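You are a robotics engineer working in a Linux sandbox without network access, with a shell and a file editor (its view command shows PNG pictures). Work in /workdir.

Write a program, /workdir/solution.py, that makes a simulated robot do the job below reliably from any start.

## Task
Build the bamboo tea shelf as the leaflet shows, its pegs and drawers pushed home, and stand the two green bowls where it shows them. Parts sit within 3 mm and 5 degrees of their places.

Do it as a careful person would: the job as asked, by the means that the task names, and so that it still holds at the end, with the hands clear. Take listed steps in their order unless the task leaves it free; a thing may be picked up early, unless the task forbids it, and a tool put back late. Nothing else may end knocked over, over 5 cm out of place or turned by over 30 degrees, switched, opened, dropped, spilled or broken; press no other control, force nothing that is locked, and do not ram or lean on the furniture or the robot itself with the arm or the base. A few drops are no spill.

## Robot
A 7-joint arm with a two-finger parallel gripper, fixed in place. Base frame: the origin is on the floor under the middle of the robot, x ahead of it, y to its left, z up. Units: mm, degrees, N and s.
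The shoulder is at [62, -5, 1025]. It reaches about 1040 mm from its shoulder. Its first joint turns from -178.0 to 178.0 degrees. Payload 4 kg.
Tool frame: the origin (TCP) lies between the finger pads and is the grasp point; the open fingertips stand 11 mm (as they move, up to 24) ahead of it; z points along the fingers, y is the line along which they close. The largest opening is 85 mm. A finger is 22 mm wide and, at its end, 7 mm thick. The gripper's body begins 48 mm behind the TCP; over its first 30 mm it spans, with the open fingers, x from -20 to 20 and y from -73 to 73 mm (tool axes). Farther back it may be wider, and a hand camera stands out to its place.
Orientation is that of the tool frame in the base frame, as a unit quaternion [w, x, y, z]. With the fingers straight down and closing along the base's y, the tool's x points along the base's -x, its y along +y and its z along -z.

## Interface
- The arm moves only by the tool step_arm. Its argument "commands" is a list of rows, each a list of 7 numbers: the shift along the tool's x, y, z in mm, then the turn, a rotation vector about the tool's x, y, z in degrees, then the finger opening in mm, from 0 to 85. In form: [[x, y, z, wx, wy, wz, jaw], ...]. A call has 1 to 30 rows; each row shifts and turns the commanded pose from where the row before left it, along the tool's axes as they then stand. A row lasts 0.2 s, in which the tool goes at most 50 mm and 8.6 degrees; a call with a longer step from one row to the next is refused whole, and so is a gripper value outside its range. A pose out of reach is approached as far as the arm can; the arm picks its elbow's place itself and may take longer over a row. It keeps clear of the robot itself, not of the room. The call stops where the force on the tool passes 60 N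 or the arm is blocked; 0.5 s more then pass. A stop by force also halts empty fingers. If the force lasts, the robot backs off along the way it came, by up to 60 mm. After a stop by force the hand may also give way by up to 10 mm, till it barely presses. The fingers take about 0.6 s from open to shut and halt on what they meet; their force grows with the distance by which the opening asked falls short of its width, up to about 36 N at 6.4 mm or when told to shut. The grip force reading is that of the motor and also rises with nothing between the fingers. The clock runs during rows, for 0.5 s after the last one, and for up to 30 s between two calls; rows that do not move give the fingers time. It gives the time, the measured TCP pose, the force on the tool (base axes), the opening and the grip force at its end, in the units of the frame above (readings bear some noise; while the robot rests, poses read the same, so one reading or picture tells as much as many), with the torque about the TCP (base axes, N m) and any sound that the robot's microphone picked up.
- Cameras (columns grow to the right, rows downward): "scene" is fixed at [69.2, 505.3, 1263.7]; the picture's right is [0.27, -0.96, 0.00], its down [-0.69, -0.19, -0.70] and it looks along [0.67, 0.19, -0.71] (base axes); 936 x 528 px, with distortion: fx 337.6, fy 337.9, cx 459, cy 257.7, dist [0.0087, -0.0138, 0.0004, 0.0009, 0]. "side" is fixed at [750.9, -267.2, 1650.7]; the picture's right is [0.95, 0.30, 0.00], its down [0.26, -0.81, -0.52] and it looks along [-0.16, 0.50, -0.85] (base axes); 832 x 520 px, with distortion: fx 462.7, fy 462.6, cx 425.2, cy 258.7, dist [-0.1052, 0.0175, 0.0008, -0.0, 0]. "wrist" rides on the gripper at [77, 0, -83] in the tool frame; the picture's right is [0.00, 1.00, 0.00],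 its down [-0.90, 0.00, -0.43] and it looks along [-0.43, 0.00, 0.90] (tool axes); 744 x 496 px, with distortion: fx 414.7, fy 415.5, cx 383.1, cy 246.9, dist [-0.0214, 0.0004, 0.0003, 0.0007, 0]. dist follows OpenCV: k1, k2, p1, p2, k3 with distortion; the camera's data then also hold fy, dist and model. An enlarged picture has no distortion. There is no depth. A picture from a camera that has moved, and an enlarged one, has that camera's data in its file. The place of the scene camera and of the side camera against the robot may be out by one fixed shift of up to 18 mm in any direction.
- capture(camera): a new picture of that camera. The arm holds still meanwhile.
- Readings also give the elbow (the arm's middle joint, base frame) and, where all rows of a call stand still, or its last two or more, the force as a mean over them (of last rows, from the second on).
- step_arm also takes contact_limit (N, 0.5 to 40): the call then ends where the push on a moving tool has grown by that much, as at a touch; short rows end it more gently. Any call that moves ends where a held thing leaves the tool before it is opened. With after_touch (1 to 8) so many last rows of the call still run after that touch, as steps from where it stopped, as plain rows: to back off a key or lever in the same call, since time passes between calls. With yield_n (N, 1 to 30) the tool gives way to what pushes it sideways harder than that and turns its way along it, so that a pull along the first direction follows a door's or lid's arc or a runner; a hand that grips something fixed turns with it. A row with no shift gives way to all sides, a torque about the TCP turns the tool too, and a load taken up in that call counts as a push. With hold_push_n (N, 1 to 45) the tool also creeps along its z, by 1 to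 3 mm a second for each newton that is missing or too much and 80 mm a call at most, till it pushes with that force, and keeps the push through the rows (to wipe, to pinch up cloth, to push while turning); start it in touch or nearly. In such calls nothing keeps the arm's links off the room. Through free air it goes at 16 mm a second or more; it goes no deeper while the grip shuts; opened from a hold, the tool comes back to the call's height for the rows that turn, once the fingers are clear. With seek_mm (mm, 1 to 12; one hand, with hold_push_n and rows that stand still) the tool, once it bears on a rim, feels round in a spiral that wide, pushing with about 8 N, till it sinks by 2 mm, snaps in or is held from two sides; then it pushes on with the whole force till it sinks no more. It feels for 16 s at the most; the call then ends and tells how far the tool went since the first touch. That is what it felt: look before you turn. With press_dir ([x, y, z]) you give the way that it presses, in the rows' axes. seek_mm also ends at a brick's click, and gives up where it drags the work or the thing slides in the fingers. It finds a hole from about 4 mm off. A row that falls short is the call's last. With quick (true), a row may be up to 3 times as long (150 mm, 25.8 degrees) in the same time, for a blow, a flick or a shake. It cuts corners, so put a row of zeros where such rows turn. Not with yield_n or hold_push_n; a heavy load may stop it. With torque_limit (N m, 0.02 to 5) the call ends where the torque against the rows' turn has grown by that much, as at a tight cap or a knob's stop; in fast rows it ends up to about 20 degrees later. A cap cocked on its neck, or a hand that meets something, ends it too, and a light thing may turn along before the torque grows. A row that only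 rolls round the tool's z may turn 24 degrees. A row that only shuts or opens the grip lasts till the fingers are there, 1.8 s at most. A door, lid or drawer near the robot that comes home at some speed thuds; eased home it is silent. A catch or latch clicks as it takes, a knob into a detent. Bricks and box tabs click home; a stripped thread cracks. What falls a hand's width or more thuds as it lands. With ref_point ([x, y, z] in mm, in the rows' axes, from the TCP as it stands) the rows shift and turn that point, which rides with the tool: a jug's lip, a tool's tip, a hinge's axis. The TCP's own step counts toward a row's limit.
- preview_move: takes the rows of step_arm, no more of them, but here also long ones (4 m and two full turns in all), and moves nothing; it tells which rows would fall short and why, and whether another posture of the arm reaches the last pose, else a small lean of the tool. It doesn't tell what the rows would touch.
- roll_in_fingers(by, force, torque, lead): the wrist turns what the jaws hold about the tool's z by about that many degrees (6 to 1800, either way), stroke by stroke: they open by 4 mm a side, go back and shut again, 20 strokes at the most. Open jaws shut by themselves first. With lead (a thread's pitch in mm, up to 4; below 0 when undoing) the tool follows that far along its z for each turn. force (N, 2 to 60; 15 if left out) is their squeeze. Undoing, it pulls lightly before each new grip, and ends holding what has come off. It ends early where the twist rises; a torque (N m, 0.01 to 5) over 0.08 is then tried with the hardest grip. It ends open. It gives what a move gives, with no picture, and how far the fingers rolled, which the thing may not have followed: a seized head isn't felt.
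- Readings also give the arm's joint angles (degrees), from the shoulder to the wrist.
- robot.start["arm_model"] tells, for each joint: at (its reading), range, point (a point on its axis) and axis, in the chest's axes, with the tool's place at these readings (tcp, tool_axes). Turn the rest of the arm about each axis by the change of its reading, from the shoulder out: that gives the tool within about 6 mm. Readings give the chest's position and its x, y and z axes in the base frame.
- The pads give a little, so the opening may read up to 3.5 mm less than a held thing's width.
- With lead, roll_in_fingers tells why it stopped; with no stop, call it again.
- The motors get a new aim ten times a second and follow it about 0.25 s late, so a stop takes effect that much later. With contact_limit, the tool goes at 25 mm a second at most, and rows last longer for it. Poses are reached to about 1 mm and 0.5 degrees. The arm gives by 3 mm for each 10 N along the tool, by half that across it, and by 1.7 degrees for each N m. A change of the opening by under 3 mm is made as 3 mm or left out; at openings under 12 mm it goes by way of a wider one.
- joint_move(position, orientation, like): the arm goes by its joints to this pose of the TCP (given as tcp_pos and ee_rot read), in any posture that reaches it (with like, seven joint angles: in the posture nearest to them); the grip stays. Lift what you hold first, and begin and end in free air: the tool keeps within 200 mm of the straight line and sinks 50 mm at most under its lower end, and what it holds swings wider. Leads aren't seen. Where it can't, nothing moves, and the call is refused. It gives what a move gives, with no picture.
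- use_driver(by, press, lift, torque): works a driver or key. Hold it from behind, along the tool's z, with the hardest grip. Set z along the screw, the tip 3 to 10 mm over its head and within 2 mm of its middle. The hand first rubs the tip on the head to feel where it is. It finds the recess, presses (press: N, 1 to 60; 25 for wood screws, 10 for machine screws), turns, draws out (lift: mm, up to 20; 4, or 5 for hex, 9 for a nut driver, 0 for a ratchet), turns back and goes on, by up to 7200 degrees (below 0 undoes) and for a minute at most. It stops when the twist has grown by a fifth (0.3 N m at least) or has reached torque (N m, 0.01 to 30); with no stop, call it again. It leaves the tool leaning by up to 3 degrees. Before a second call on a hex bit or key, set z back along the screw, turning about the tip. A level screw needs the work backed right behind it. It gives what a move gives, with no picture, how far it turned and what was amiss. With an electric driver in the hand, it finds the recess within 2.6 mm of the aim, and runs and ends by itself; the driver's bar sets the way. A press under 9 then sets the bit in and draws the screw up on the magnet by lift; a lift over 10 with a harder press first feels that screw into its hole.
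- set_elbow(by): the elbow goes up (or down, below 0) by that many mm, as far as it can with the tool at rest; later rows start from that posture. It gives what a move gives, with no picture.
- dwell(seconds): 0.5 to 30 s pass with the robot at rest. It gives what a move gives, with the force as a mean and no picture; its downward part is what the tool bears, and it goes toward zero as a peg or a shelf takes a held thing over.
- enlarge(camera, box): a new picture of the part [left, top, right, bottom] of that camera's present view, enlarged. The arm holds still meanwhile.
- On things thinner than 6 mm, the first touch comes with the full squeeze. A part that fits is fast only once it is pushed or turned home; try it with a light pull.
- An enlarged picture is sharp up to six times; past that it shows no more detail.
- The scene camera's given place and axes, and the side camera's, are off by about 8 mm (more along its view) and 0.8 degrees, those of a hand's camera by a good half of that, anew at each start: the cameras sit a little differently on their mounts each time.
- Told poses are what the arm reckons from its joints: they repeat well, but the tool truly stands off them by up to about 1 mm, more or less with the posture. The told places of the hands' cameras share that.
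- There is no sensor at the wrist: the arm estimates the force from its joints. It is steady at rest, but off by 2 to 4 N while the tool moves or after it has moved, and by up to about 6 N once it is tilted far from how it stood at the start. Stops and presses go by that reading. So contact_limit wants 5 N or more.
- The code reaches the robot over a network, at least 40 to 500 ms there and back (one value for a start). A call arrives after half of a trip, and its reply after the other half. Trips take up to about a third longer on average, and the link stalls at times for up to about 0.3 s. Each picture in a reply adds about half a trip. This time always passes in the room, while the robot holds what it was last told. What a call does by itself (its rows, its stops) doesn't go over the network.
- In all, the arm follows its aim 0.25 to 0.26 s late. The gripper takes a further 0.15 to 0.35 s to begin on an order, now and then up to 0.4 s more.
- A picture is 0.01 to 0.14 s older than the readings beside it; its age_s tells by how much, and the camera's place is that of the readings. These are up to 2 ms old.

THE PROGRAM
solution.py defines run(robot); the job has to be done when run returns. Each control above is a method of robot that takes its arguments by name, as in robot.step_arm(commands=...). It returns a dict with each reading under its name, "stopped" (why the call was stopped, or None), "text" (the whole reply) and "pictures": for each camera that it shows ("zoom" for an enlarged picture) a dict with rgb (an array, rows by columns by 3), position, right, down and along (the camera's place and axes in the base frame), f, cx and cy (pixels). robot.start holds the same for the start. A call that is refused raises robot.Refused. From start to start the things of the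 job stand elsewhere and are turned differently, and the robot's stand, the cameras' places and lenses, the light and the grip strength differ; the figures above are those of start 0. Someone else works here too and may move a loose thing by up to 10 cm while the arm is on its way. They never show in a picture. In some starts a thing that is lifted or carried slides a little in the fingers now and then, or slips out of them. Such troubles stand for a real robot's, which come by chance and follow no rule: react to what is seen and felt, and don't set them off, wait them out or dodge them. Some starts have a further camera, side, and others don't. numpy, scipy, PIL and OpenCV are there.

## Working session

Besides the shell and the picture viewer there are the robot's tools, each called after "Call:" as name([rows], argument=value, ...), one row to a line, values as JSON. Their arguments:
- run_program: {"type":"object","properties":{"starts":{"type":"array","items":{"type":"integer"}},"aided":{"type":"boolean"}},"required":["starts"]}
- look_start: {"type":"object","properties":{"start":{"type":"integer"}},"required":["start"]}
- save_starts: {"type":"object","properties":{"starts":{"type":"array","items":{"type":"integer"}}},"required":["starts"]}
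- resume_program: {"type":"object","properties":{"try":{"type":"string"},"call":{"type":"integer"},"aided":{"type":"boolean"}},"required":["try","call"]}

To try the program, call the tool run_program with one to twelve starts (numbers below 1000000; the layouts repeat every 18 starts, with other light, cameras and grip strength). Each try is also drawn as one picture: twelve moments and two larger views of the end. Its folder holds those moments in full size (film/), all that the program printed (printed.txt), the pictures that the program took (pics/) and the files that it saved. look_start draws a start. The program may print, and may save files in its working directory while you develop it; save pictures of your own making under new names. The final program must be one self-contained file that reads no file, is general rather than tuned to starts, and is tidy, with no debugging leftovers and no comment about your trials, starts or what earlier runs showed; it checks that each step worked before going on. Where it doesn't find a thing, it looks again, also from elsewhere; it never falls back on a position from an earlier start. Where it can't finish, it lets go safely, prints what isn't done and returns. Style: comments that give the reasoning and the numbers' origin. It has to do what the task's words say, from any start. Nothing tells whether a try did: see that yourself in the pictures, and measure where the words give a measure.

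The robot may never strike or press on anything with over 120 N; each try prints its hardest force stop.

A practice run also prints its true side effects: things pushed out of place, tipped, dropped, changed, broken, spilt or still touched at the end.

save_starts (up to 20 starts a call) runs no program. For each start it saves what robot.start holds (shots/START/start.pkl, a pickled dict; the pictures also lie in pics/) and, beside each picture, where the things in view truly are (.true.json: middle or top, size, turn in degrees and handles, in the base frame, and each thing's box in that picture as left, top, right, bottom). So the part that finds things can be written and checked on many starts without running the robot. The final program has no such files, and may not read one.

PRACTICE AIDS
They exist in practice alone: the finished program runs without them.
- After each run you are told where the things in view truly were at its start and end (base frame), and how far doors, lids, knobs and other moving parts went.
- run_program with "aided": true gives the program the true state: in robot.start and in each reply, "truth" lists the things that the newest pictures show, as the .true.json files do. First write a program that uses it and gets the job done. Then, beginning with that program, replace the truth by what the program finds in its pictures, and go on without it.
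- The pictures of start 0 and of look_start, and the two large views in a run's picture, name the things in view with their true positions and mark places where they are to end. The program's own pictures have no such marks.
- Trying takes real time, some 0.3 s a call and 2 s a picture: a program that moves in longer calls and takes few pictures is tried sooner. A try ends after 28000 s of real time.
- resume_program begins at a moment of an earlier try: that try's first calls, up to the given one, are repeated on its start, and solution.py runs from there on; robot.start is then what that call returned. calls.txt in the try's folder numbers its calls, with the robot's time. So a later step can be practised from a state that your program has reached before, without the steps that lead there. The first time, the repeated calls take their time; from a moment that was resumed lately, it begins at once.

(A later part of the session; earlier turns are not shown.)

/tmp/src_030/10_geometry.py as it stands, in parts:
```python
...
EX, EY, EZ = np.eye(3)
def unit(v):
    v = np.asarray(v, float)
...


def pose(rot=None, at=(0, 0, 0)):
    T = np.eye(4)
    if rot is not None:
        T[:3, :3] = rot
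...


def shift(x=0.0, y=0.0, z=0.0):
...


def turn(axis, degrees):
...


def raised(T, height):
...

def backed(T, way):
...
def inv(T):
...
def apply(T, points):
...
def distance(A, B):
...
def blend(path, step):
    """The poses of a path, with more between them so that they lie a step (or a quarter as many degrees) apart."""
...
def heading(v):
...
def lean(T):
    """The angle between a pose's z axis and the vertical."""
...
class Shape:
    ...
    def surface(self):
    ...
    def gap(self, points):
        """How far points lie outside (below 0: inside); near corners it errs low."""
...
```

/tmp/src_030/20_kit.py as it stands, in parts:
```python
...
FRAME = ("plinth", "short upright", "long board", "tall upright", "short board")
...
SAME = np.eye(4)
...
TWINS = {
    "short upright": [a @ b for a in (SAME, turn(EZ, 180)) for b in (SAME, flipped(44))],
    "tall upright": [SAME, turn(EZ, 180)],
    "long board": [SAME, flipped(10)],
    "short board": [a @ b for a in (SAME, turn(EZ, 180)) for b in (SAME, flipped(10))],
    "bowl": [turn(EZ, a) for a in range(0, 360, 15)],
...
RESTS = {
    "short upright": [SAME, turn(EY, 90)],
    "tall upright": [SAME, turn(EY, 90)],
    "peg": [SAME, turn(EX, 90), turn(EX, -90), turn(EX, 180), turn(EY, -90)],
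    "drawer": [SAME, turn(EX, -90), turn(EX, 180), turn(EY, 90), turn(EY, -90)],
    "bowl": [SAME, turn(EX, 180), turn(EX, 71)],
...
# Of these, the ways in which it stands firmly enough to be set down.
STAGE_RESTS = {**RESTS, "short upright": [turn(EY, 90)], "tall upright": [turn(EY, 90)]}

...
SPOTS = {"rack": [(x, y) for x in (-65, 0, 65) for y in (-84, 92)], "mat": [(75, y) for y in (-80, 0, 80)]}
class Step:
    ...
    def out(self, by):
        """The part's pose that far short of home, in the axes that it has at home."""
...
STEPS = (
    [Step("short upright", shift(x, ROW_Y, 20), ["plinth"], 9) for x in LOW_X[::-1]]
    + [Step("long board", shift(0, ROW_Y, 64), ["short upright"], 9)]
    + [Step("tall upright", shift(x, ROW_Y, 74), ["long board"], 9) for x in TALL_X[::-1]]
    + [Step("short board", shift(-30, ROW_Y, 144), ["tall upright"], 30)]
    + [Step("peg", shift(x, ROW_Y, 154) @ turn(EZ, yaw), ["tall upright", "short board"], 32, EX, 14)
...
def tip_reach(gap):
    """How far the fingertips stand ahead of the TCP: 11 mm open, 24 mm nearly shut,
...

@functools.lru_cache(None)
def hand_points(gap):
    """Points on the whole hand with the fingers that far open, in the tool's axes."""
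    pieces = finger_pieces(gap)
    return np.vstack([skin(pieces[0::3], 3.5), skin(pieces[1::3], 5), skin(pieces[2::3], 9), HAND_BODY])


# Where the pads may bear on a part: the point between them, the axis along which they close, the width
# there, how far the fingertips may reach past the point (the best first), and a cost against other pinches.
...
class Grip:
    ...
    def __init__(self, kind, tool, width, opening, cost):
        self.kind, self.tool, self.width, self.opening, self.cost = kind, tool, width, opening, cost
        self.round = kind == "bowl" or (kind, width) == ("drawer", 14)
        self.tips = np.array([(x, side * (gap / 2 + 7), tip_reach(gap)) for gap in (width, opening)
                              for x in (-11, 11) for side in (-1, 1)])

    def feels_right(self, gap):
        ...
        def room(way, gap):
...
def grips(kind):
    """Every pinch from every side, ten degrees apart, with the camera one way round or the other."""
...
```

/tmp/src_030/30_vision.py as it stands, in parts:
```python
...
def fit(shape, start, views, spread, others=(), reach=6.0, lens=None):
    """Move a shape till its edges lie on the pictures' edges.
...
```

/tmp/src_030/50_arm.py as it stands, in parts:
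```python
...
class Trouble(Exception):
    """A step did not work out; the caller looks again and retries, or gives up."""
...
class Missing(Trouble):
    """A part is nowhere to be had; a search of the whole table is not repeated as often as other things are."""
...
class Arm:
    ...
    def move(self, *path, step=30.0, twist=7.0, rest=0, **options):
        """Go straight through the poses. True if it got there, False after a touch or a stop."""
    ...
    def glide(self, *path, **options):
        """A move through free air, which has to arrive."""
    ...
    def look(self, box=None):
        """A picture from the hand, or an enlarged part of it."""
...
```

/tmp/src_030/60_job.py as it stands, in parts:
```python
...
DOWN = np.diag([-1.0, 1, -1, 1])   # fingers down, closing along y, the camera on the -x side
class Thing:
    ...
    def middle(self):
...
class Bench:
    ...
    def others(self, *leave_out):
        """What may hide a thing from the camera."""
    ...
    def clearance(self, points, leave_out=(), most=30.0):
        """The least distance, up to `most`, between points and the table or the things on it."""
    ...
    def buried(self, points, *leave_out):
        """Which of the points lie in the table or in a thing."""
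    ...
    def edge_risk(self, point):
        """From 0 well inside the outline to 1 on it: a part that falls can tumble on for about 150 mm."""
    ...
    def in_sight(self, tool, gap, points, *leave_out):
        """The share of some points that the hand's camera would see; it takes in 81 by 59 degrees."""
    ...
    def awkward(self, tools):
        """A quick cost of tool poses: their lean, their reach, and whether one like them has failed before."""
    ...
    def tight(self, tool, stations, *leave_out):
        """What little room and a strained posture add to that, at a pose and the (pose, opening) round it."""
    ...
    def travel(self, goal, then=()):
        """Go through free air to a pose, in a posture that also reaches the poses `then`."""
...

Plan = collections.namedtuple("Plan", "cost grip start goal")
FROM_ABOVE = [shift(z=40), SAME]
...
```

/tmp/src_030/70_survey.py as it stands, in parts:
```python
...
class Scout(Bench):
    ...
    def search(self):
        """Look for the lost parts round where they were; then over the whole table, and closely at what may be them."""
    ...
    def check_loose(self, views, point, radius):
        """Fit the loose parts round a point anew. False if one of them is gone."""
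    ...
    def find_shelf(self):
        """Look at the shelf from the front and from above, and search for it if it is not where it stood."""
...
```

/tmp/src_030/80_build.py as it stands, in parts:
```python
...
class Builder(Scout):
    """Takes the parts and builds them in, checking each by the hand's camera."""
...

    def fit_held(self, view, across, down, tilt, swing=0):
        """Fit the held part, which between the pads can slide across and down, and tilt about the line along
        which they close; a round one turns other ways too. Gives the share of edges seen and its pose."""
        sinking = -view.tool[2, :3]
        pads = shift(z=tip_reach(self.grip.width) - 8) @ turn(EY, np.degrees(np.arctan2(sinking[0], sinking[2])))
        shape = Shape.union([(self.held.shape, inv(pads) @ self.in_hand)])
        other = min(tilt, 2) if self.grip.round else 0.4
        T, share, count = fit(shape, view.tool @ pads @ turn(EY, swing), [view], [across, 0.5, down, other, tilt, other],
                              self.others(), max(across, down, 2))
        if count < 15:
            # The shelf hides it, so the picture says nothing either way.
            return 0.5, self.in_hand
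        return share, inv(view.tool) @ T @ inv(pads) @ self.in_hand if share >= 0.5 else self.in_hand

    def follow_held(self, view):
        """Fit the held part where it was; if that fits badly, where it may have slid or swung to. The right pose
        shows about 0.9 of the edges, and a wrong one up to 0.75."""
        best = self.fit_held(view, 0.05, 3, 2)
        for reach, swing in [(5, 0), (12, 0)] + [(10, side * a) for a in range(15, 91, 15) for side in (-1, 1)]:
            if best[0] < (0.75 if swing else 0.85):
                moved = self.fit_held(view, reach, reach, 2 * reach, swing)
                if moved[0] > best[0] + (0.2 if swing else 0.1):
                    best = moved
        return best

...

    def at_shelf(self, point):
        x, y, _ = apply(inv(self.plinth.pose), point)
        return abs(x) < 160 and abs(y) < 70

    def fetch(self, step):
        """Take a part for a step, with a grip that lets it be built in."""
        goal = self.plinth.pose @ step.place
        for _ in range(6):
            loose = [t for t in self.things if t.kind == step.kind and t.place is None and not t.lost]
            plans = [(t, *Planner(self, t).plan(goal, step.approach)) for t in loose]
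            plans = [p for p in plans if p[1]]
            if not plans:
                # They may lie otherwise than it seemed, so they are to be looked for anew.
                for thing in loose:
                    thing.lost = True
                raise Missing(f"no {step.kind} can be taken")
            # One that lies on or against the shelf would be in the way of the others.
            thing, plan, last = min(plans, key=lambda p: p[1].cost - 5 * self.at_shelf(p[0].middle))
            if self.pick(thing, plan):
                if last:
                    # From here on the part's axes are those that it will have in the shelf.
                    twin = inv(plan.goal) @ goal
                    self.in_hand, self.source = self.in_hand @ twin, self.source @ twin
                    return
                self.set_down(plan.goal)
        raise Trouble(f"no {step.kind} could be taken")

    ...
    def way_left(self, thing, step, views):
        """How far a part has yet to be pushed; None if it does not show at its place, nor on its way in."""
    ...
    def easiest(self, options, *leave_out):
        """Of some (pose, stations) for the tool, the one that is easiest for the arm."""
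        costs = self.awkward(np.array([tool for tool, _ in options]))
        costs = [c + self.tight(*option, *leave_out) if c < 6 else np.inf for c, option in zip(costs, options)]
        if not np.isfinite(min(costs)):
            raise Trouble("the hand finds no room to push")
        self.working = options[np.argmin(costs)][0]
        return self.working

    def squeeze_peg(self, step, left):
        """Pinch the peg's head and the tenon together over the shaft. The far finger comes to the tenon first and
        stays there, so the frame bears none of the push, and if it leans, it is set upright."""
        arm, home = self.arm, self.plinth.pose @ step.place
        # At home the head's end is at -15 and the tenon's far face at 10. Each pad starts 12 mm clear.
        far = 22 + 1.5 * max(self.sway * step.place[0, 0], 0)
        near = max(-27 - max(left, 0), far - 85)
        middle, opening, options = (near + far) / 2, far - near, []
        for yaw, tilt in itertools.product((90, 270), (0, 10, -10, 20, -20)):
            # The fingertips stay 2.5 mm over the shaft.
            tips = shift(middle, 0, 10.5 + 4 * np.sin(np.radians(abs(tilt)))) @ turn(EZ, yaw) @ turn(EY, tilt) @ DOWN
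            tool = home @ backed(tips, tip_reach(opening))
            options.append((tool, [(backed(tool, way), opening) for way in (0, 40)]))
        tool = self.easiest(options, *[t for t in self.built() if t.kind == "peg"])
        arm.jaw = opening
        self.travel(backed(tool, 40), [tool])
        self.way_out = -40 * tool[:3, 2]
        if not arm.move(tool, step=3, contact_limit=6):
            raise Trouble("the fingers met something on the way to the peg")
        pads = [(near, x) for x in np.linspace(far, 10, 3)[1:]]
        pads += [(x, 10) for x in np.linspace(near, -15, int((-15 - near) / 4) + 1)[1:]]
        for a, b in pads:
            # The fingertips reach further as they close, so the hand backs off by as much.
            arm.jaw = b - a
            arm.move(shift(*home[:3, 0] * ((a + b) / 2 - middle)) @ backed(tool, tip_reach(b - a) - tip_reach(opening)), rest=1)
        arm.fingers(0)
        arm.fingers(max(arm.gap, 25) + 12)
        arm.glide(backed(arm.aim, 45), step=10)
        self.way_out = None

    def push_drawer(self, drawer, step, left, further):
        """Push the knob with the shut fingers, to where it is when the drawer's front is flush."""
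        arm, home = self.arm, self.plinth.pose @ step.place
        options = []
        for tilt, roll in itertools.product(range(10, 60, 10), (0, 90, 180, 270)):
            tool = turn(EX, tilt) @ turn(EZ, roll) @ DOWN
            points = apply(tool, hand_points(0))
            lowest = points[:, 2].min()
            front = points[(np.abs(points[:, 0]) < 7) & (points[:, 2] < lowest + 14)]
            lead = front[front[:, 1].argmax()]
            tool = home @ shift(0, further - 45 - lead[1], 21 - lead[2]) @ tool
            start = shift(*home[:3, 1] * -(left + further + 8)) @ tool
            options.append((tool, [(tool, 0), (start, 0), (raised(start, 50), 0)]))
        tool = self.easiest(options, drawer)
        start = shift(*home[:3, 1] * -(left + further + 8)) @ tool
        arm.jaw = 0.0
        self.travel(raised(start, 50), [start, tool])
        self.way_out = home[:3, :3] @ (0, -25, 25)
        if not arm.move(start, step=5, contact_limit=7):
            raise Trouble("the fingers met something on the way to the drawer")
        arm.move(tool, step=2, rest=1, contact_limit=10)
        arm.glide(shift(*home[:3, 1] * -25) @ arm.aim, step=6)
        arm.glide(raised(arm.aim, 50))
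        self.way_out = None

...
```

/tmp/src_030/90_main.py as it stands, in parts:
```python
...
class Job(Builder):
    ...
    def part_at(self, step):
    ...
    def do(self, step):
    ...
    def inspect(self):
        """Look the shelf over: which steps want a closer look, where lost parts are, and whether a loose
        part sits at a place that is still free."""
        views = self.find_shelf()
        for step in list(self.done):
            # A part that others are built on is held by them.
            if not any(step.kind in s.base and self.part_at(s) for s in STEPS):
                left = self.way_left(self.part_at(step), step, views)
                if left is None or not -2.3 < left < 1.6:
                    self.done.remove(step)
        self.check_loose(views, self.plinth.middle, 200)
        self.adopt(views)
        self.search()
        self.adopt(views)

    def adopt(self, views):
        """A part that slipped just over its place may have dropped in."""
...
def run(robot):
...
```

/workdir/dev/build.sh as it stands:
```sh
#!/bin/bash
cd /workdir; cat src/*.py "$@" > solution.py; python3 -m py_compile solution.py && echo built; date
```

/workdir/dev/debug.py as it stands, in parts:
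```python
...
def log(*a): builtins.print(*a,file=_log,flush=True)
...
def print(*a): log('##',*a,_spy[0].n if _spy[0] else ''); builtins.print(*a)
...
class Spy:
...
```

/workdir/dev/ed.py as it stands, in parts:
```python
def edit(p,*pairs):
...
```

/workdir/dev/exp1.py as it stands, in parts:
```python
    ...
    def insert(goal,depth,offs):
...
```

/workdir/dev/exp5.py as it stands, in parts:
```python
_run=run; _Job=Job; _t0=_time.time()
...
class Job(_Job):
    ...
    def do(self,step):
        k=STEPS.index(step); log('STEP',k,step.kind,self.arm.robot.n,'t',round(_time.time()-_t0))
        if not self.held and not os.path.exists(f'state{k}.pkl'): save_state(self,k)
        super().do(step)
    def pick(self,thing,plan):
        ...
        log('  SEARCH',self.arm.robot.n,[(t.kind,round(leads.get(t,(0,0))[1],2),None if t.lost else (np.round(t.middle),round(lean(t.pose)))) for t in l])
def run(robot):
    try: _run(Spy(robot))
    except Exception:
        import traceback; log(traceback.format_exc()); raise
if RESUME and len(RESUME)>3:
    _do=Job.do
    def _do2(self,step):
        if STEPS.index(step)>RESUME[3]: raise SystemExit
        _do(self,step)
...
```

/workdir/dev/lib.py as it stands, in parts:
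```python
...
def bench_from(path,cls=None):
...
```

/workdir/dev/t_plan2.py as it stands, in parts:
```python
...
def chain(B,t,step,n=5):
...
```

View /tmp/a.png

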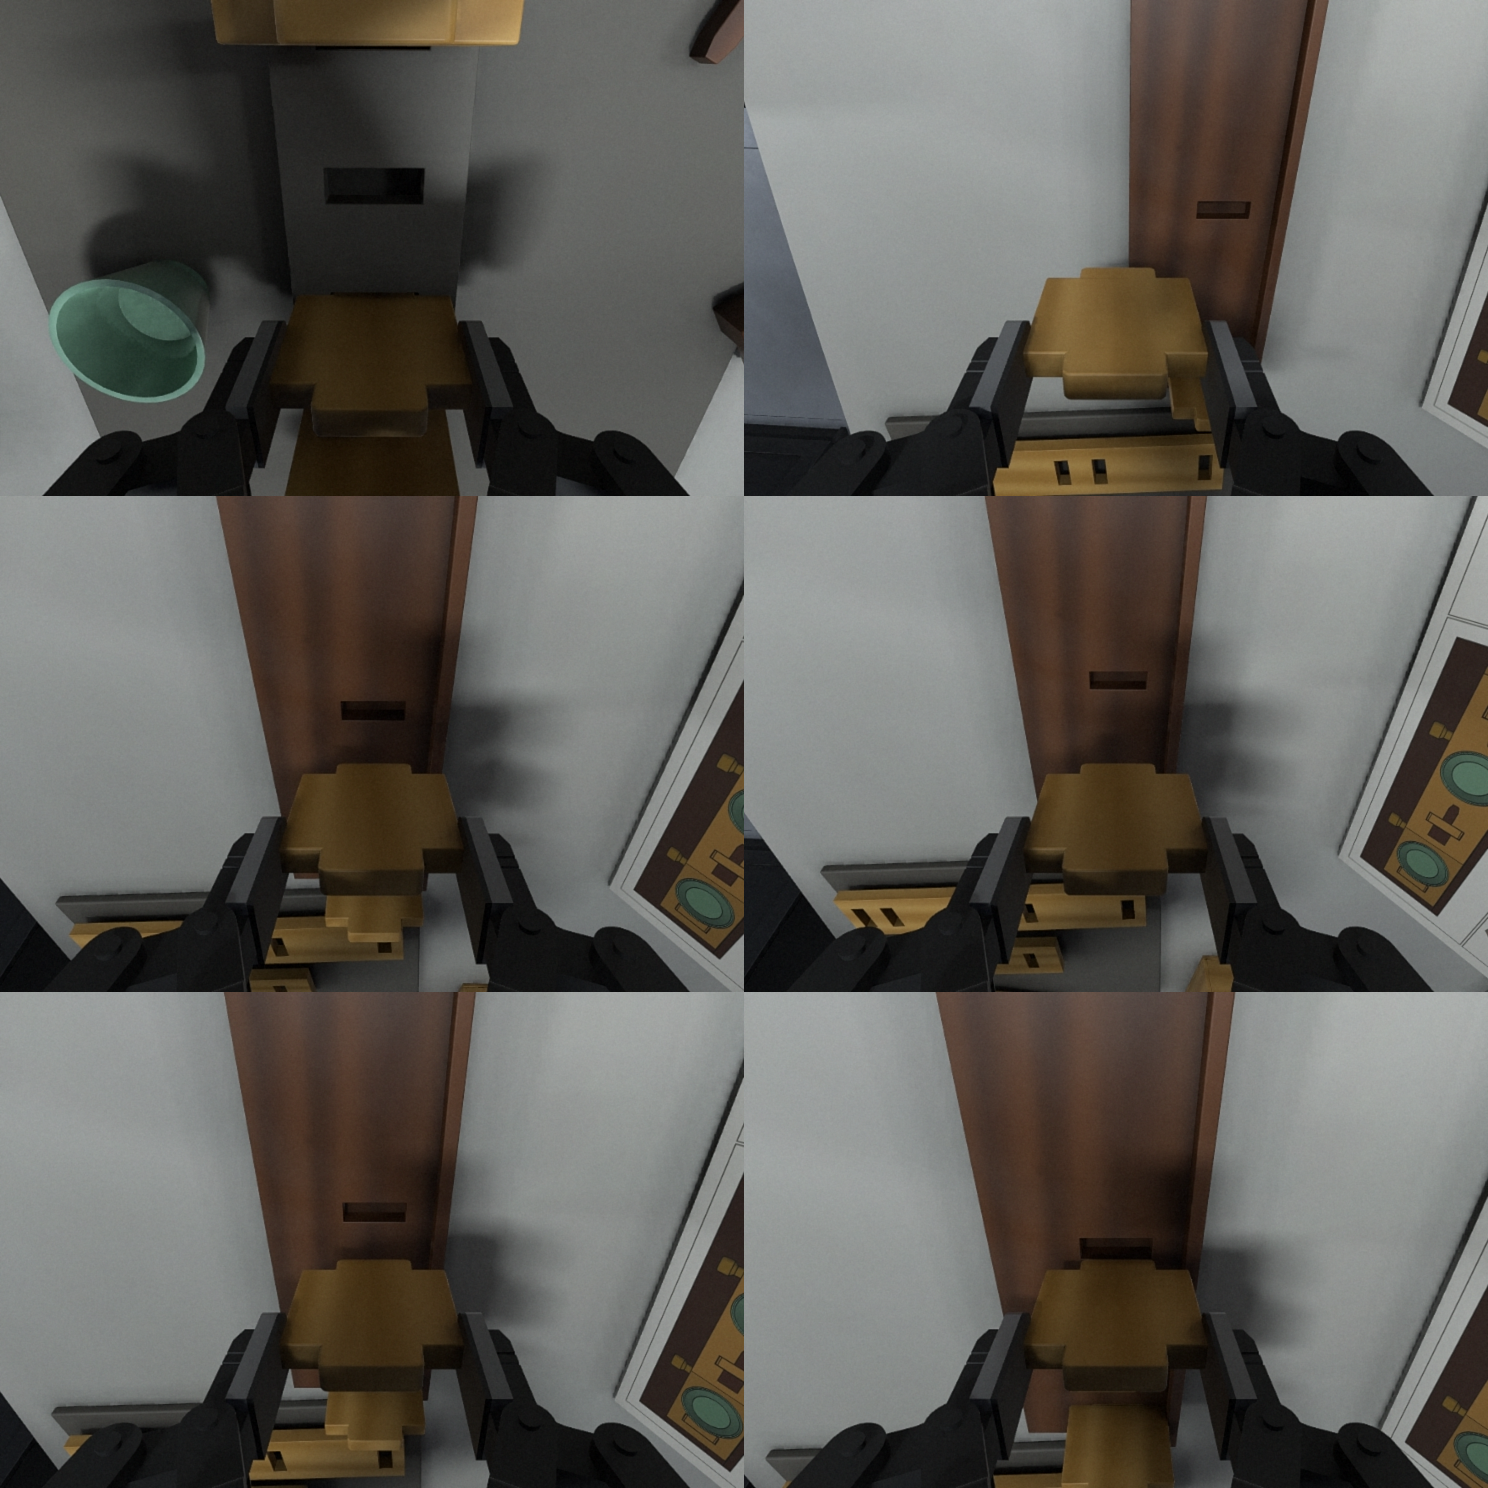

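```bash
cd /workdir && python3 - <<'E'
exec(open('/workdir/dev/ed.py').read())
s=open('src/60_job.py').read()
i=s.index('Plan = collections.namedtuple')
s=s[:i]+'''Plan = collections.namedtuple("Plan", "cost grip start goal last")
FROM_ABOVE = [shift(z=40), SAME]


class Planner:
    """Finds grips that work at both ends of a part's way, if need be by way of places to set it down."""

    def __init__(self, bench, thing):
        self.bench, self.thing, self.grips = bench, thing, grips(thing.kind)
        self.twins = np.array(TWINS.get(thing.kind, [SAME]))

    def stages(self, rest):
        """The poses in which the part could be set down, lying that way, clear of other things."""
        bench, shape, poses = self.bench, self.thing.shape, []
        lying = rest @ shift(*-shape.middle)
        lying = raised(lying, -apply(lying, shape.corners)[:, 2].min())
        for mat in bench.things:
            for (x, y), yaw in itertools.product(SPOTS.get(mat.kind, ()), range(0, 360, 30)):
                T = shift(*apply(mat.pose, (x, y, 0))[:2], bench.table + 8) @ turn(EZ, yaw) @ lying
                if bench.clearance(apply(raised(T, 13), shape.surface), (self.thing, mat)) > 20:
                    poses.append(T)
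        return np.array(poses).reshape(-1, 4, 4)

    def _rough(self, poses, approach, floor):
        """A lower bound of the cost of each grip with the part at each of some poses, all the same way up."""
        bench, poses = self.bench, approach[-1] @ poses
        tools = np.array([g.tool for g in self.grips])
        usable = [i for i, T in enumerate(poses[0] @ tools)
                  if T[2, 2] < -0.4 and (hand_points(round(self.grips[i].width)) @ T[2, :3]).min() + T[2, 3] > floor]
        tools = (poses[None] @ tools[usable, None]).reshape(-1, 4, 4)
        cost = bench.awkward(tools)
        # Most grips fail by the corners of the fingertips alone.
        for corner in np.array([g.tips for g in self.grips])[usable].repeat(len(poses), 0).transpose(1, 0, 2):
            left = np.flatnonzero(np.isfinite(cost))
            points = np.einsum("nij,nj->ni", tools[left, :3, :3], corner[left]) + tools[left, :3, 3]
            cost[left[bench.buried(points, self.thing)]] = np.inf
        # A part that slides in sideways wants the camera ahead of the fingers, where it sees the opening.
        way = (approach[-1] - approach[-2])[:2, 3]
        if np.linalg.norm(way) > 1:
            cost += 2.5 * (1 - unit(tools[:, :2, 0]) @ unit(way))
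        table = np.full((len(self.grips), len(poses)), np.inf, np.float32)
        table[usable] = cost.reshape(-1, len(poses))
        return table

    def _costs(self, poses, approach, floor):
        """The same by grip, pose and twin turn."""
        return np.stack([self._rough(poses @ twin, approach, floor) for twin in self.twins], 2)

    def _exact(self, grip, end, approach):
        """What tight room and a strained posture add, with the part coming to `end` by the shifts `approach`."""
        tools = [a @ end @ grip.tool for a in approach]
        stations = [(t, grip.width) for t in tools] + [(backed(tools[-1], way), grip.opening) for way in (0, 30, 80)]
        cost = self.bench.tight(tools[-1], stations, self.thing)
        # The camera should see the part there.
        points = apply(approach[-1] @ end, self.thing.shape.surface[::7])
        return cost + 2 * (np.isfinite(cost) and self.bench.in_sight(tools[-1], grip.width, points, self.thing) < 0.05)

    @staticmethod
    def _chain(own, cost):
        """The cheapest chain of up to four legs (grip, from, to) from the first pose to the last, and its cost,
        given what each grip costs by itself and at each pose. Setting the part down costs 1."""
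        reached, trail, ends = np.r_[0, np.full(cost.shape[1] - 1, np.inf)].astype(cost.dtype), [], []
        for _ in range(min(4, cost.shape[1] - 1)):
            taking = reached + cost
            leaving = (own + taking.min(1))[:, None] + cost
            trail.append((taking.argmin(1), leaving.argmin(0)))
            reached = leaving.min(0) + 1
            ends.append(reached[-1] - 1)
            reached[[0, -1]] = np.inf
        legs, to = [], cost.shape[1] - 1
        for source, grip in trail[np.argmin(ends)::-1]:
            legs.insert(0, (grip[to], source[grip[to]], to))
            to = legs[0][1]
        return legs, min(ends)

    def _search(self, poses, cost, approach, most):
        """The first leg of the cheapest chain. Only the grips on chains that look cheapest are worked out in
        full, and the longer that takes, the more a chain may cost over the least conceivable."""
        usable = np.flatnonzero(np.isfinite(cost).any(2).sum(1) > 1)
        options, cost, done, best = [self.grips[g] for g in usable], cost[usable], set(), None
        own, least = np.float32([g.cost for g in options]), cost.min(2)
        for count in range(2000 if options else 0):
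            legs, total = self._chain(own, least)
            if total > (best.cost - 0.3 - count / 150 if best else most):
                break
            holds = [(g, at, cost[g, at].argmin()) for g, *ends in legs for at in ends]
            for g, at, twin in sorted(set(holds) - done, key=lambda hold: 0 < hold[1] < len(poses) - 1):
                done.add((g, at, twin))
                way = approach if at == len(poses) - 1 else FROM_ABOVE
                if options[g].fits:
                    extra = self._exact(options[g], poses[at] @ self.twins[twin], way)
                else:
                    extra = own[g] = np.inf
                cost[g, at, twin] += extra
                least[g, at], total = cost[g, at].min(), total + extra
                if np.isinf(extra):
                    break
            if total < (best.cost if best else most):
                start, goal = (poses[at] @ self.twins[twin] for _, at, twin in holds[:2])
                best = Plan(total, options[legs[0][0]], start, goal, len(legs) == 1)
        return best

    def plan(self, goal, approach):
        """The next leg of the part's way, or None."""
        bench, approach = self.bench, [goal @ a @ inv(goal) for a in approach]
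        ends = [self.thing.pose[None], goal[None]]
        first, last = (self._costs(T, way, bench.table) for T, way in zip(ends, (FROM_ABOVE, approach)))
        direct = self._search(np.vstack(ends), np.hstack([first, last]), approach, 10)
        # A grip that costs more than this is so awkward that two easy ones may be better.
        if direct and direct.cost < 3:
            return direct
        stages = [poses for poses in map(self.stages, STAGE_RESTS.get(self.thing.kind, [SAME])) if len(poses)]
        costs = [self._costs(poses, FROM_ABOVE, bench.table + 8) + np.float32(
            [[2 * bench.edge_risk(middle)] for middle in poses[:, :3, :3] @ self.thing.shape.middle + poses[:, :3, 3]])
            for poses in stages]
        return self._search(np.vstack([ends[0], *stages, ends[1]]), np.hstack([first, *costs, last]), approach,
                            direct.cost if direct else 30) or direct
'''
open('src/60_job.py','w').write(s)
edit('80_build.py',
('''            plans = [(t, *Planner(self, t).plan(goal, step.approach)) for t in loose]
''','''            plans = [(t, Planner(self, t).plan(goal, step.approach)) for t in loose]
'''),
('''            thing, plan, last = min(''','''            thing, plan = min('''),
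('''                if last:
''','''                if plan.last:
'''))
edit('20_kit.py',
('''    "short upright": [SAME, turn(EY, 90)],
    "tall upright": [SAME, turn(EY, 90)],
''','''    **{kind: [SAME, turn(EY, 90), turn(EX, 90)] for kind in ("short upright", "tall upright")},
    **{kind: [SAME, turn(EX, 90)] for kind in ("long board", "short board")},
'''),
('''STAGE_RESTS = {**RESTS, "short upright": [turn(EY, 90)], "tall upright": [turn(EY, 90)]}''',
'''STAGE_RESTS = {**RESTS, "short upright": [turn(EY, 90)], "tall upright": [turn(EY, 90)], "long board": [SAME], "short board": [SAME]}'''))
E
cat > dev/t_plan3.py <<'E'
exec(open('/workdir/dev/lib.py').read())
import time
for a in sys.argv[1:]:
  D,ks=a.split(':')
  for k in ks.split(','):
    f,_,st=k.partition('/'); B=bench_from(f'/workdir/runs/{D}/state{f}.pkl'); step=STEPS[int(st or f)]; goal=B.plinth.pose@step.place
    t0=time.time(); out=[]
    for th in [t for t in B.things if t.kind==step.kind and t.place is None and not t.lost]:
        plan=Planner(B,th).plan(goal,step.approach)
        out.append('None' if plan is None else f'{plan.cost:.1f} {plan.last} {np.round(plan.grip.tool[:3,3])} w{plan.grip.width} lean {180-lean(plan.start@plan.grip.tool):.0f} {180-lean(plan.goal@plan.grip.tool):.0f}')
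    print(D,k,step.kind,round(time.time()-t0,1),'s',' | '.join(out),flush=True)
E
timeout 550 python3 dev/t_plan3.py 029_start34:0,3,4,6,7,8,9,10,11,12 029_start30:9,10 030_start32:_i440/8 030_start33:_i616/8 030_start28:_i779/8
```

```text
029_start34 0 short upright 0.9 s 0.0 True [-0.  0. 39.] w56 lean 1 0 | 0.0 True [-0.  0. 39.] w56 lean 1 0 | 0.0 True [-0.  0. 39.] w56 lean 0 0
029_start34 3 long board 1.4 s 0.5 True [  0.   0. -10.] w56 lean 0 0
029_start34 4 tall upright 0.5 s 0.0 True [-0.  0. 65.] w56 lean 0 0 | 0.0 True [-0.  0. 65.] w56 lean 1 0
029_start34 6 short board 0.5 s 0.0 True [ 0.  0. -6.] w56 lean 0 0
029_start34 7 peg 2.2 s 0.1 True [-12.   0.  28.] w16 lean 1 0 | 3.5 False [-12.   0.  36.] w16 lean 10 10
029_start34 8 peg 2.4 s 3.5 False [-12.   0.  36.] w16 lean 10 10
029_start34 9 drawer 114.4 s 6.8 True [  0. -42.  38.] w14 lean 1 0 | 7.8 False [ 28. -26.  48.] w5 lean 1 0
029_start34 10 drawer 0.1 s 0.7 True [50. -9. 48.] w3.5 lean 1 0
029_start34 11 bowl 1.4 s 0.0 True [-0.  0. 39.] w49.5 lean 0 0 | 0.3 True [ 3.  0. 38.] w49.5 lean 6 20
029_start34 12 bowl 0.5 s 0.3 True [-3.  0. 38.] w49.5 lean 6 20
029_start30 9 drawer 69.1 s 8.1 False [-50.  -2.  52.] w3.5 lean 10 20 | 9.2 False [50.  1. 50.] w3.5 lean 31 30
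029_start30 10 drawer 4.6 s 4.3 False [50.  1. 50.] w3.5 lean 31 30
030_start32 _i440/8 peg 0.0 s 
030_start33 _i616/8 peg 0.0 s 
030_start28 _i779/8 peg 5.6 s 15.8 False [-7. 23.  8.] w17 lean 1 0
```

```bash
cd /workdir && cat > /tmp/prof.py <<'E'
exec(open('/workdir/dev/lib.py').read())
import cProfile,pstats
B=bench_from(f'/workdir/runs/029_start34/state9.pkl'); step=STEPS[9]; goal=B.plinth.pose@step.place
C=collections.Counter(); ex=Planner._exact
def ex2(s,g,end,a):
    r=ex(s,g,end,a); C[('goal' if len(a)==3 else 'start' if distance(end,s.thing.pose)[0]<1 else 'stage','inf' if np.isinf(r) else int(r))]+=1; return r
Planner._exact=ex2
def f():
    for th in [t for t in B.things if t.kind==step.kind and t.place is None][:1]:
        plan=Planner(B,th).plan(goal,step.approach); print(plan.cost,plan.last)
cProfile.run('f()','/tmp/prof.out'); pstats.Stats('/tmp/prof.out').sort_stats('cumtime').print_stats(14); print(sorted(C.items(),key=str))
E
timeout 500 python3 /tmp/prof.py | cut -c1-400 | grep -v "^$"
```

```text
6.769312 True
Mon Dec 28 02:28:12 2026    /tmp/prof.out
         9909983 function calls (9907679 primitive calls) in 60.174 seconds
   Ordered by: cumulative time
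   List reduced from 228 to 14 due to restriction <14>
   ncalls  tottime  percall  cumtime  percall filename:lineno(function)
        1    0.000    0.000   60.174   60.174 {built-in method builtins.exec}
        1    0.000    0.000   60.174   60.174 <string>:1(<module>)
        1    0.001    0.001   60.174   60.174 /tmp/prof.py:8(f)
        1    0.005    0.005   59.869   59.869 /workdir/src/60_job.py:258(plan)
        2    0.118    0.059   56.142   28.071 /workdir/src/60_job.py:231(_search)
     1089   12.870    0.012   37.248    0.034 /workdir/src/60_job.py:213(_chain)
   257222   15.781    0.000   15.781    0.000 {method 'reduce' of 'numpy.ufunc' objects}
     9589   15.386    0.002   15.386    0.002 {method 'argmin' of 'numpy.ndarray' objects}
     1294    0.031    0.000   13.110    0.010 /tmp/prof.py:5(ex2)
     1294    0.067    0.000   12.964    0.010 /workdir/src/60_job.py:204(_exact)
     1294    0.034    0.000   11.874    0.009 /workdir/src/60_job.py:88(tight)
    31524    0.084    0.000    9.498    0.000 {method 'min' of 'numpy.ndarray' objects}
      924    1.964    0.002    8.066    0.009 /workdir/src/50_arm.py:47(_descend)
[(('goal', 'inf'), 814), (('goal', 0), 2), (('start', 'inf'), 63), (('start', 0), 413), (('start', 1), 2)]
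```

```bash
cd /workdir && python3 - <<'E'
exec(open('/workdir/dev/ed.py').read())
edit('20_kit.py',
('''        self.tips = np.array([(x, side * (gap / 2 + 7), tip_reach(gap)) for gap in (width, opening)
                              for x in (-11, 11) for side in (-1, 1)])
''',''),
('''# Where the pads may bear''','''@functools.lru_cache(None)
def finger_edges(*gaps):
    """A few points along the fingers' outer edges, from their tips back."""
    return np.array([(x, side * (gap / 2 + out), tip_reach(gap) - back) for gap in gaps for x in (-11, 11) for side in (-1, 1)
                     for back, out in ((0, 7), (9, 12), (18, 14), (28, 16), (40, 23), (52, 30))])


# Where the pads may bear'''))
edit('60_job.py',
('''        # Most grips fail by the corners of the fingertips alone.
        for corner in np.array([g.tips for g in self.grips])[usable].repeat(len(poses), 0).transpose(1, 0, 2):
            left = np.flatnonzero(np.isfinite(cost))
            points = np.einsum("nij,nj->ni", tools[left, :3, :3], corner[left]) + tools[left, :3, 3]
''','''        # Most grips that fail do so by the fingers' edges alone.
        for edge in np.array([finger_edges(g.width, g.opening) for g in self.grips])[usable].transpose(1, 0, 2):
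            left = np.flatnonzero(np.isfinite(cost))
            points = np.einsum("nij,nj->ni", tools[left, :3, :3], edge[left // len(poses)]) + tools[left, :3, 3]
'''),
('''key=lambda hold: 0 < hold[1] < len(poses) - 1):''','''key=lambda hold: (hold[1] + 1) % len(poses)):'''))
s=open('dev/t_plan3.py').read().replace(' and not t.lost','')
open('dev/t_plan3.py','w').write(s)
E
timeout 500 python3 /tmp/prof.py | cut -c1-400 | grep -v "^$" | tail -16; timeout 550 python3 dev/t_plan3.py  030_start32:_i440/8 030_start33:_i616/8
```

```text
   ncalls  tottime  percall  cumtime  percall filename:lineno(function)
        1    0.000    0.000   30.815   30.815 {built-in method builtins.exec}
        1    0.000    0.000   30.815   30.815 <string>:1(<module>)
        1    0.000    0.000   30.815   30.815 /tmp/prof.py:8(f)
        1    0.005    0.005   30.601   30.601 /workdir/src/60_job.py:258(plan)
        2    0.040    0.020   15.914    7.957 /workdir/src/60_job.py:231(_search)
        7    0.001    0.000   14.431    2.062 /workdir/src/60_job.py:200(_costs)
        7    2.187    0.312   14.428    2.061 /workdir/src/60_job.py:179(_rough)
      415    4.413    0.011   13.134    0.032 /workdir/src/60_job.py:213(_chain)
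      336    3.038    0.009   11.531    0.034 /workdir/src/60_job.py:48(buried)
    65154   10.039    0.000   10.039    0.000 {method 'reduce' of 'numpy.ufunc' objects}
     3431    5.511    0.002    5.511    0.002 {method 'argmin' of 'numpy.ndarray' objects}
     6890    1.570    0.000    4.657    0.001 /workdir/src/10_geometry.py:202(gap)
    14424    0.027    0.000    3.285    0.000 {method 'min' of 'numpy.ndarray' objects}
[(('goal', 'inf'), 288), (('goal', 0), 2), (('start', 0), 2)]
030_start32 _i440/8 peg 5.9 s None
030_start33 _i616/8 peg 5.1 s None
```

```bash
cd /workdir && cat > /tmp/d1.py <<'E'
exec(open('/workdir/dev/lib.py').read())
for D,f in (('030_start32','_i440'),('030_start33','_i616')):
    B=bench_from(f'/workdir/runs/{D}/state{f}.pkl'); th=[t for t in B.things if t.kind=='peg' and t.place is None][0]
    L=inv(B.plinth.pose)@th.pose; print(L, apply(L,th.shape.corners).min(0), apply(L,th.shape.corners).max(0))
    P=Planner(B,th); c=P._costs(th.pose[None],FROM_ABOVE,B.table)[:,0,0]; ok=np.flatnonzero(np.isfinite(c)); print(len(ok))
    for i in ok[:30]:
        g=P.grips[i]; T=th.pose@g.tool
        print(np.round(g.tool[:3,3]),g.width,g.opening,g.fits,round(180-lean(T)),[round(B.room(backed(T,w),gp,th),1) for w,gp in ((0,g.width),(0,g.opening),(30,g.opening),(80,g.opening))],round(B.room(raised(T,40),g.width,th),1),P._exact(g,th.pose,FROM_ABOVE))
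E
python3 /tmp/d1.py
```

```text
[[  -0.22    0.05   -0.97 -145.01]
 [   0.96   -0.15   -0.22  -32.04]
 [  -0.16   -0.99   -0.02    6.73]
 [   0.      0.      0.      1.  ]] [-162.01  -51.49   -1.51] [-141.29   -0.85   16.97]
28
[ -8. -26.   8.] 15 32 False 9 [np.float64(0.9), np.float64(0.9), np.float64(2.2), np.float64(17.3)] 0.4 inf
[ -8. -26.   8.] 15 24 False 9 [np.float64(0.9), np.float64(0.9), np.float64(2.2), np.float64(17.5)] 0.4 inf
[ -8. -26.   8.] 15 32 False 9 [np.float64(-4.2), np.float64(-4.2), np.float64(-3.9), np.float64(3.9)] -4.7 inf
[ -8. -26.   8.] 15 24 False 9 [np.float64(-4.2), np.float64(-4.2), np.float64(-3.9), np.float64(3.9)] -4.7 inf
[ -8. -26.   4.] 15 32 False 13 [np.float64(-2.3), np.float64(-1.2), np.float64(-1.0), np.float64(-0.3)] -3.7 inf
[ -8. -26.   4.] 15 24 False 13 [np.float64(-2.3), np.float64(-0.6), np.float64(-0.7), np.float64(0.9)] -3.7 inf
[ -8. -26.   4.] 15 32 False 13 [np.float64(-2.5), np.float64(-0.8), np.float64(-0.6), np.float64(-0.6)] -4.9 inf
[ -8. -26.   4.] 15 24 False 13 [np.float64(-2.5), np.float64(-1.9), np.float64(-0.7), np.float64(-0.6)] -4.9 inf
[ -8. -25.  -0.] 15 32 False 21 [np.float64(-0.6), np.float64(-4.3), np.float64(-4.5), np.float64(-5.0)] -4.6 inf
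[ -8. -25.  -0.] 15 24 False 21 [np.float64(-0.6), np.float64(-4.6), np.float64(-4.4), np.float64(-5.0)] -4.6 inf
[ -8. -25.  -0.] 15 32 False 21 [np.float64(-0.6), np.float64(-4.9), np.float64(-4.5), np.float64(-4.8)] -5.0 inf
[ -8. -25.  -0.] 15 24 False 21 [np.float64(-0.6), np.float64(-4.9), np.float64(-4.8), np.float64(-4.8)] -5.0 inf
[ -8. -23.  22.] 15 32 False 32 [np.float64(1.6), np.float64(1.3), np.float64(18.9), 30.0] 16.4 0.4529481294017011
[ -8. -23.  22.] 15 24 False 32 [np.float64(1.6), np.float64(1.2), np.float64(18.8), 30.0] 16.4 0.4653143165200659
[ -8. -23.  22.] 15 32 False 32 [np.float64(-2.0), np.float64(-2.0), np.float64(13.0), 30.0] 8.8 inf
[ -8. -23.  22.] 15 24 False 32 [np.float64(-2.0), np.float64(-2.0), np.float64(13.0), 30.0] 8.8 inf
[ -8. -25.  17.] 15 32 False 23 [np.float64(3.5), np.float64(3.2), np.float64(21.0), 30.0] 15.2 0.1372680963292971
[ -8. -25.  17.] 15 24 False 23 [np.float64(3.5), np.float64(3.1), np.float64(19.6), 30.0] 15.2 0.15734033263368843
[ -8. -25.  17.] 15 32 False 23 [np.float64(-3.6), np.float64(-3.6), np.float64(-0.0), np.float64(28.8)] -1.8 inf
[ -8. -25.  17.] 15 24 False 23 [np.float64(-3.6), np.float64(-3.6), np.float64(-0.0), np.float64(28.8)] -1.8 inf
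[ -8. -26.  13.] 15 32 False 14 [np.float64(3.2), np.float64(5.2), np.float64(18.1), np.float64(27.9)] 14.4 0.14610772020493581
[ -8. -26.  13.] 15 24 False 14 [np.float64(3.2), np.float64(4.6), np.float64(17.8), np.float64(26.7)] 14.4 0.14610772020493581
[ -8. -26.  13.] 15 32 False 14 [np.float64(-4.8), np.float64(-4.8), np.float64(-4.8), np.float64(16.9)] -4.8 inf
[ -8. -26.  13.] 15 24 False 14 [np.float64(-4.8), np.float64(-4.8), np.float64(-4.8), np.float64(16.9)] -4.8 inf
[  8. -21.   4.] 47 64 True 9 [np.float64(-1.0), np.float64(-0.1), np.float64(1.1), np.float64(13.0)] -0.5 inf
[  8. -21.   4.] 47 56 True 9 [np.float64(-1.0), np.float64(-0.1), np.float64(1.1), np.float64(13.0)] -0.5 inf
[  8. -21.   4.] 47 64 True 9 [np.float64(-1.0), np.float64(-4.6), np.float64(-5.0), np.float64(0.2)] -4.5 inf
[  8. -21.   4.] 47 56 True 9 [np.float64(-1.0), np.float64(-4.6), np.float64(-5.0), np.float64(0.2)] -4.5 inf
[[   0.29   -0.96   -0.02 -152.12]
 [   0.96    0.29   -0.02    4.28]
 [   0.03   -0.02    1.     -0.33]
 [   0.      0.      0.      1.  ]] [-164.57  -12.79   -0.89] [-140.36   35.6    16.79]
2
[-8.  0. 35.] 15 24 True 2 [np.float64(-2.8), np.float64(-0.6), np.float64(0.4), np.float64(5.0)] -0.1 inf
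[-8.  0. 35.] 15 24 True 2 [np.float64(-2.8), np.float64(-0.8), np.float64(-3.7), np.float64(5.0)] -4.0 inf
```

```bash
cd /workdir && python3 - <<'E'
exec(open('/workdir/dev/ed.py').read())
edit('60_job.py',
('''    def _exact(self, grip, end, approach):''','''    def choice(self, T):
        """About how many grips get at the part if it lies at T."""
        return np.isfinite(self._costs(T[None], FROM_ABOVE, self.bench.table)).sum()

    def _exact(self, grip, end, approach):'''))
edit('80_build.py',
('''    def at_shelf(self, point):''','''    def pushes(self, thing, way):
        """The tool's poses, with their stations, from which the shut fingers can slide a part along a way."""
        ahead, points = unit(way), apply(thing.pose, thing.shape.surface)
        floor, top = max(points[:, 2].min(), self.table), points[:, 2].max()
        leans = [SAME] + [turn(apply(turn(EZ, a), ahead), tilt) for tilt in (20, 40, 55) for a in range(0, 360, 45)]
        # The fingertips go just over what the part lies on, or over a grey board next to it.
        for leaning, roll, aside, up in itertools.product(leans, range(0, 360, 90), (0, 7, -7), (2.5, 10.5)):
            tool = backed(leaning @ turn(EZ, heading(way) + roll) @ DOWN, tip_reach(0))
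            hand = apply(tool, hand_points(0))
            at = np.r_[thing.middle[:2], floor + up - hand[:, 2].min()] + aside * np.cross(EZ, ahead)
            low = hand[hand[:, 2] + at[2] < top + 4] + at
            touching = [back for back in range(0, int(thing.shape.radius) + 40, 3) if floor + up < top - 4
                        and thing.shape.gap(apply(inv(thing.pose), low - back * ahead)).min() < 0]
            if touching:
                start = shift(*at - (touching[-1] + 7) * ahead) @ tool
                yield start, [(T, 0) for T in blend([backed(start, 50), start, shift(*way) @ start], 12)[::-1]]

    def push_out(self, thing):
        """Where no grip gets at a part, slide it into the open. False if there is no way to."""
        arm, planner, points = self.arm, Planner(self, thing), apply(raised(thing.pose, 3), thing.shape.surface)
        snug = min(self.clearance(points, (thing,)), 1) - 1
        ways = [apply(turn(EZ, a), (r, 0, 0)) for a in range(0, 360, 15) for r in (45, 85)]
        ways = [w for w in ways if all(self.clearance(points + t * w, (thing,)) > snug for t in np.linspace(0.1, 1, 10))]
        ways.sort(key=lambda w: planner.choice(shift(*w) @ thing.pose) * (self.edge_risk(thing.middle + w) - 1.1))
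        for way in ways[:12]:
            start = self.easiest(list(self.pushes(thing, way)), thing)
            if start is not None:
                arm.jaw = 0.0
                self.travel(backed(start, 50), [start])
                self.way_out = -50 * start[:3, 2]
                if arm.move(start, step=4, contact_limit=7):
                    arm.move(shift(*way) @ start, step=4, contact_limit=8)
                    arm.move(shift(*-5 * unit(way)) @ arm.aim, step=3)
                arm.glide(backed(arm.aim, 50), step=8)
                self.way_out = None
                return True
        return False

    def at_shelf(self, point):'''),
('''                # They may lie otherwise than it seemed, so they are to be looked for anew.
                for thing in loose:
                    thing.lost = True
                raise Missing(f"no {step.kind} can be taken")
''','''                pushed = any(self.push_out(thing) for thing in loose)
                # Even if none was pushed, they may lie otherwise than it seemed, so they are looked for anew.
                for thing in loose:
                    thing.lost = True
                raise (Trouble if pushed else Missing)(f"no {step.kind} can be taken as it lies")
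'''),
('''        """Of some (pose, stations) for the tool, the one that is easiest for the arm."""
        costs = self.awkward(np.array([tool for tool, _ in options]))
        costs = [c + self.tight(*option, *leave_out) if c < 6 else np.inf for c, option in zip(costs, options)]
        if not np.isfinite(min(costs)):
            raise Trouble("the hand finds no room to push")
        self.working = options[np.argmin(costs)][0]
        return self.working
''','''        """Of some (pose, stations) for the tool, the pose that is easiest for the arm; None if none will do."""
        costs, best = self.awkward(np.array([tool for tool, _ in options]).reshape(-1, 4, 4)), (np.inf, None)
        for i in np.argsort(costs):
            if costs[i] < min(best[0], 6):
                best = min(best, (costs[i] + self.tight(*options[i], *leave_out), options[i][0]), key=lambda b: b[0])
        self.working = best[1]
        return self.working
'''),
('''        arm.jaw = opening
        self.travel(backed(tool, 40), [tool])''','''        if tool is None:
            raise Trouble("the hand finds no room to push the peg")
        arm.jaw = opening
        self.travel(backed(tool, 40), [tool])'''),
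('''        tool = self.easiest(options, drawer)
''','''        tool = self.easiest(options, drawer)
        if tool is None:
            raise Trouble("the hand finds no room to push the drawer")
'''),
('''    def fit_held(self, view, across, down, tilt, swing=0):''','''    def fit_held(self, view, across, down, tilt, sunk=0, swing=0):'''),
('''        T, share, count = fit(shape, view.tool @ pads @ turn(EY, swing), [view], [across, 0.5, down, other, tilt, other],
                              self.others(), max(across, down, 2))''','''        T, share, count = fit(shape, view.tool @ pads @ shift(z=sunk) @ turn(EY, swing), [view],
                              [across, 0.5, down, other, tilt, other], self.others(), max(across, down, 2))'''),
('''        for reach, swing in [(5, 0), (12, 0)] + [(10, side * a) for a in range(15, 91, 15) for side in (-1, 1)]:
''','''        for sunk in (5, 10, 15, 20) if best[0] < 0.85 else ():
            best = max(best, self.fit_held(view, 0.05, 3, 2, sunk), key=lambda f: f[0] + 0.05 * (f is best))
        for reach, swing in [(5, 0), (12, 0)] + [(10, side * a) for a in range(15, 91, 15) for side in (-1, 1)]:
'''),
('''self.fit_held(view, reach, reach, 2 * reach, swing)''','''self.fit_held(view, reach, reach, 2 * reach, swing=swing)'''))
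edit('90_main.py',
('''        """Look the shelf over: which steps want a closer look, where lost parts are, and whether a loose
        part sits at a place that is still free."""
        views = self.find_shelf()
        for step in list(self.done):
            # A part that others are built on is held by them.
            if not any(step.kind in s.base and self.part_at(s) for s in STEPS):
                left = self.way_left(self.part_at(step), step, views)
                if left is None or not -2.3 < left < 1.6:
                    self.done.remove(step)
        self.check_loose(views, self.plinth.middle, 200)
        self.adopt(views)
        self.search()
        self.adopt(views)
''','''        """Look the shelf over: where lost parts are, whether a loose part sits at a place that is still free,
        and which steps want a closer look."""
        views = self.find_shelf()
        self.check_loose(views, self.plinth.middle, 200)
        self.adopt(views)
        self.search()
        self.adopt(views)
        # A part that others are built on is held by them. What bears nothing can wait till the end.
        for step in [s for s in self.done if s.kind in FRAME or len(self.done) == len(STEPS)]:
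            if not any(step.kind in s.base and self.part_at(s) for s in STEPS):
                left = self.way_left(self.part_at(step), step, views)
                if left is None or not -2.3 < left < 1.6:
                    self.done.remove(step)
'''))
E
cat > /tmp/d2.py <<'E'
exec(open('/workdir/dev/lib.py').read())
import time
class Stop(Exception): pass
for D,f in (('030_start32','_i440'),('030_start33','_i616')):
    B=bench_from(f'/workdir/runs/{D}/state{f}.pkl'); th=[t for t in B.things if t.kind=='peg' and t.place is None][0]; th.lost=False
    def tr(goal,then): 
        L=inv(B.plinth.pose)@then[0]; print('start',L[:3,3],'z',L[:3,2],'x',L[:3,0]); raise Stop
    B.travel=tr; ps=B.pushes
    def ps2(t,w): print('way',B.plinth.pose[:3,:3].T@w); return ps(t,w)
    B.pushes=ps2; t0=time.time()
    try: print(B.push_out(th))
    except Stop: pass
    print(time.time()-t0)
E
python3 /tmp/d2.py
```

```text
way [-10.65 -43.72   0.  ]
start [-168.24  -15.37   35.35] z [ 0.33 -0.08 -0.94] x [ 0.24  0.97 -0.  ]
2.3343236446380615
way [ 2.69 84.96  0.  ]
start [-166.26  -27.29   35.35] z [ 0.34 -0.01 -0.94] x [ 0.03  1.   -0.  ]
1.707477331161499
```

```bash
cd /workdir && python3 - <<'E'
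s=open('dev/exp5.py').read()
s=s.replace('''def run(robot):
    try: _run(Spy(robot))
''','''def run(robot):
    global RESUME
    for r in RESUMES:
        line=next(l for l in open(f'/workdir/runs/{r[0]}/moves.txt') if l.startswith(f'{r[2]} '))
        if np.linalg.norm(np.array(eval(line.split(' p=')[1].split(' q=')[0]))-robot.start['tcp_pos'])<1.5: RESUME=r
    try: _run(Spy(robot))
    except SystemExit: pass
''')
s=s[:s.index('if RESUME and len(RESUME)>3:')]
s=s.replace("k=STEPS.index(step); log('STEP'","k=STEPS.index(step)\n        if RESUME and len(RESUME)>3 and k>RESUME[3]: raise SystemExit\n        log('STEP'")
s+='''
_po=Builder.push_out
def _po2(self,thing):
    r=_po(self,thing); log('  PUSH OUT',thing.kind,np.round(apply(inv(self.plinth.pose),thing.middle)),r,self.arm.robot.n); return r
Builder.push_out=_po2
'''
open('dev/exp5.py','w').write(s)
E
cat > dev/resume.py <<'E'
RESUME=None
RESUMES=[('030_start32','_i418',418,8),('030_start33','_i594',594,8),('030_start29','_i160',160,2),('030_start28','_i426',426,8),('030_start28','_i1120',1120,12)]
E
dev/build.sh dev/debug.py dev/resume.py dev/exp5.py; sed -n '418,420p' runs/030_start32/calls.txt; grep -E "^(417|418) " runs/030_start32/moves.txt | cut -c1-150
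```

```text
built
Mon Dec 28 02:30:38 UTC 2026
418 598.3 s step_arm
419 598.4 s preview_move
420 600.6 s step_arm
417 step_arm rows=1 {} t=595.9 p=[507.3, 3.9, 961.3] q=[0.015, 0.722, -0.691, 0.004] F=[0.1, 0.4, 0.8] M=[0.04, -0.01, 0.02] gap=0.0 gf=24.5 j=[17.0, 
418 step_arm rows=9 {} t=598.3 p=[507.7, 4.3, 991.4] q=[0.015, 0.722, -0.691, 0.004] F=[0.4, 0.4, -1.6] M=[-0.08, 0.08, -0.02] gap=0.0 gf=24.0 j=[17.3
```

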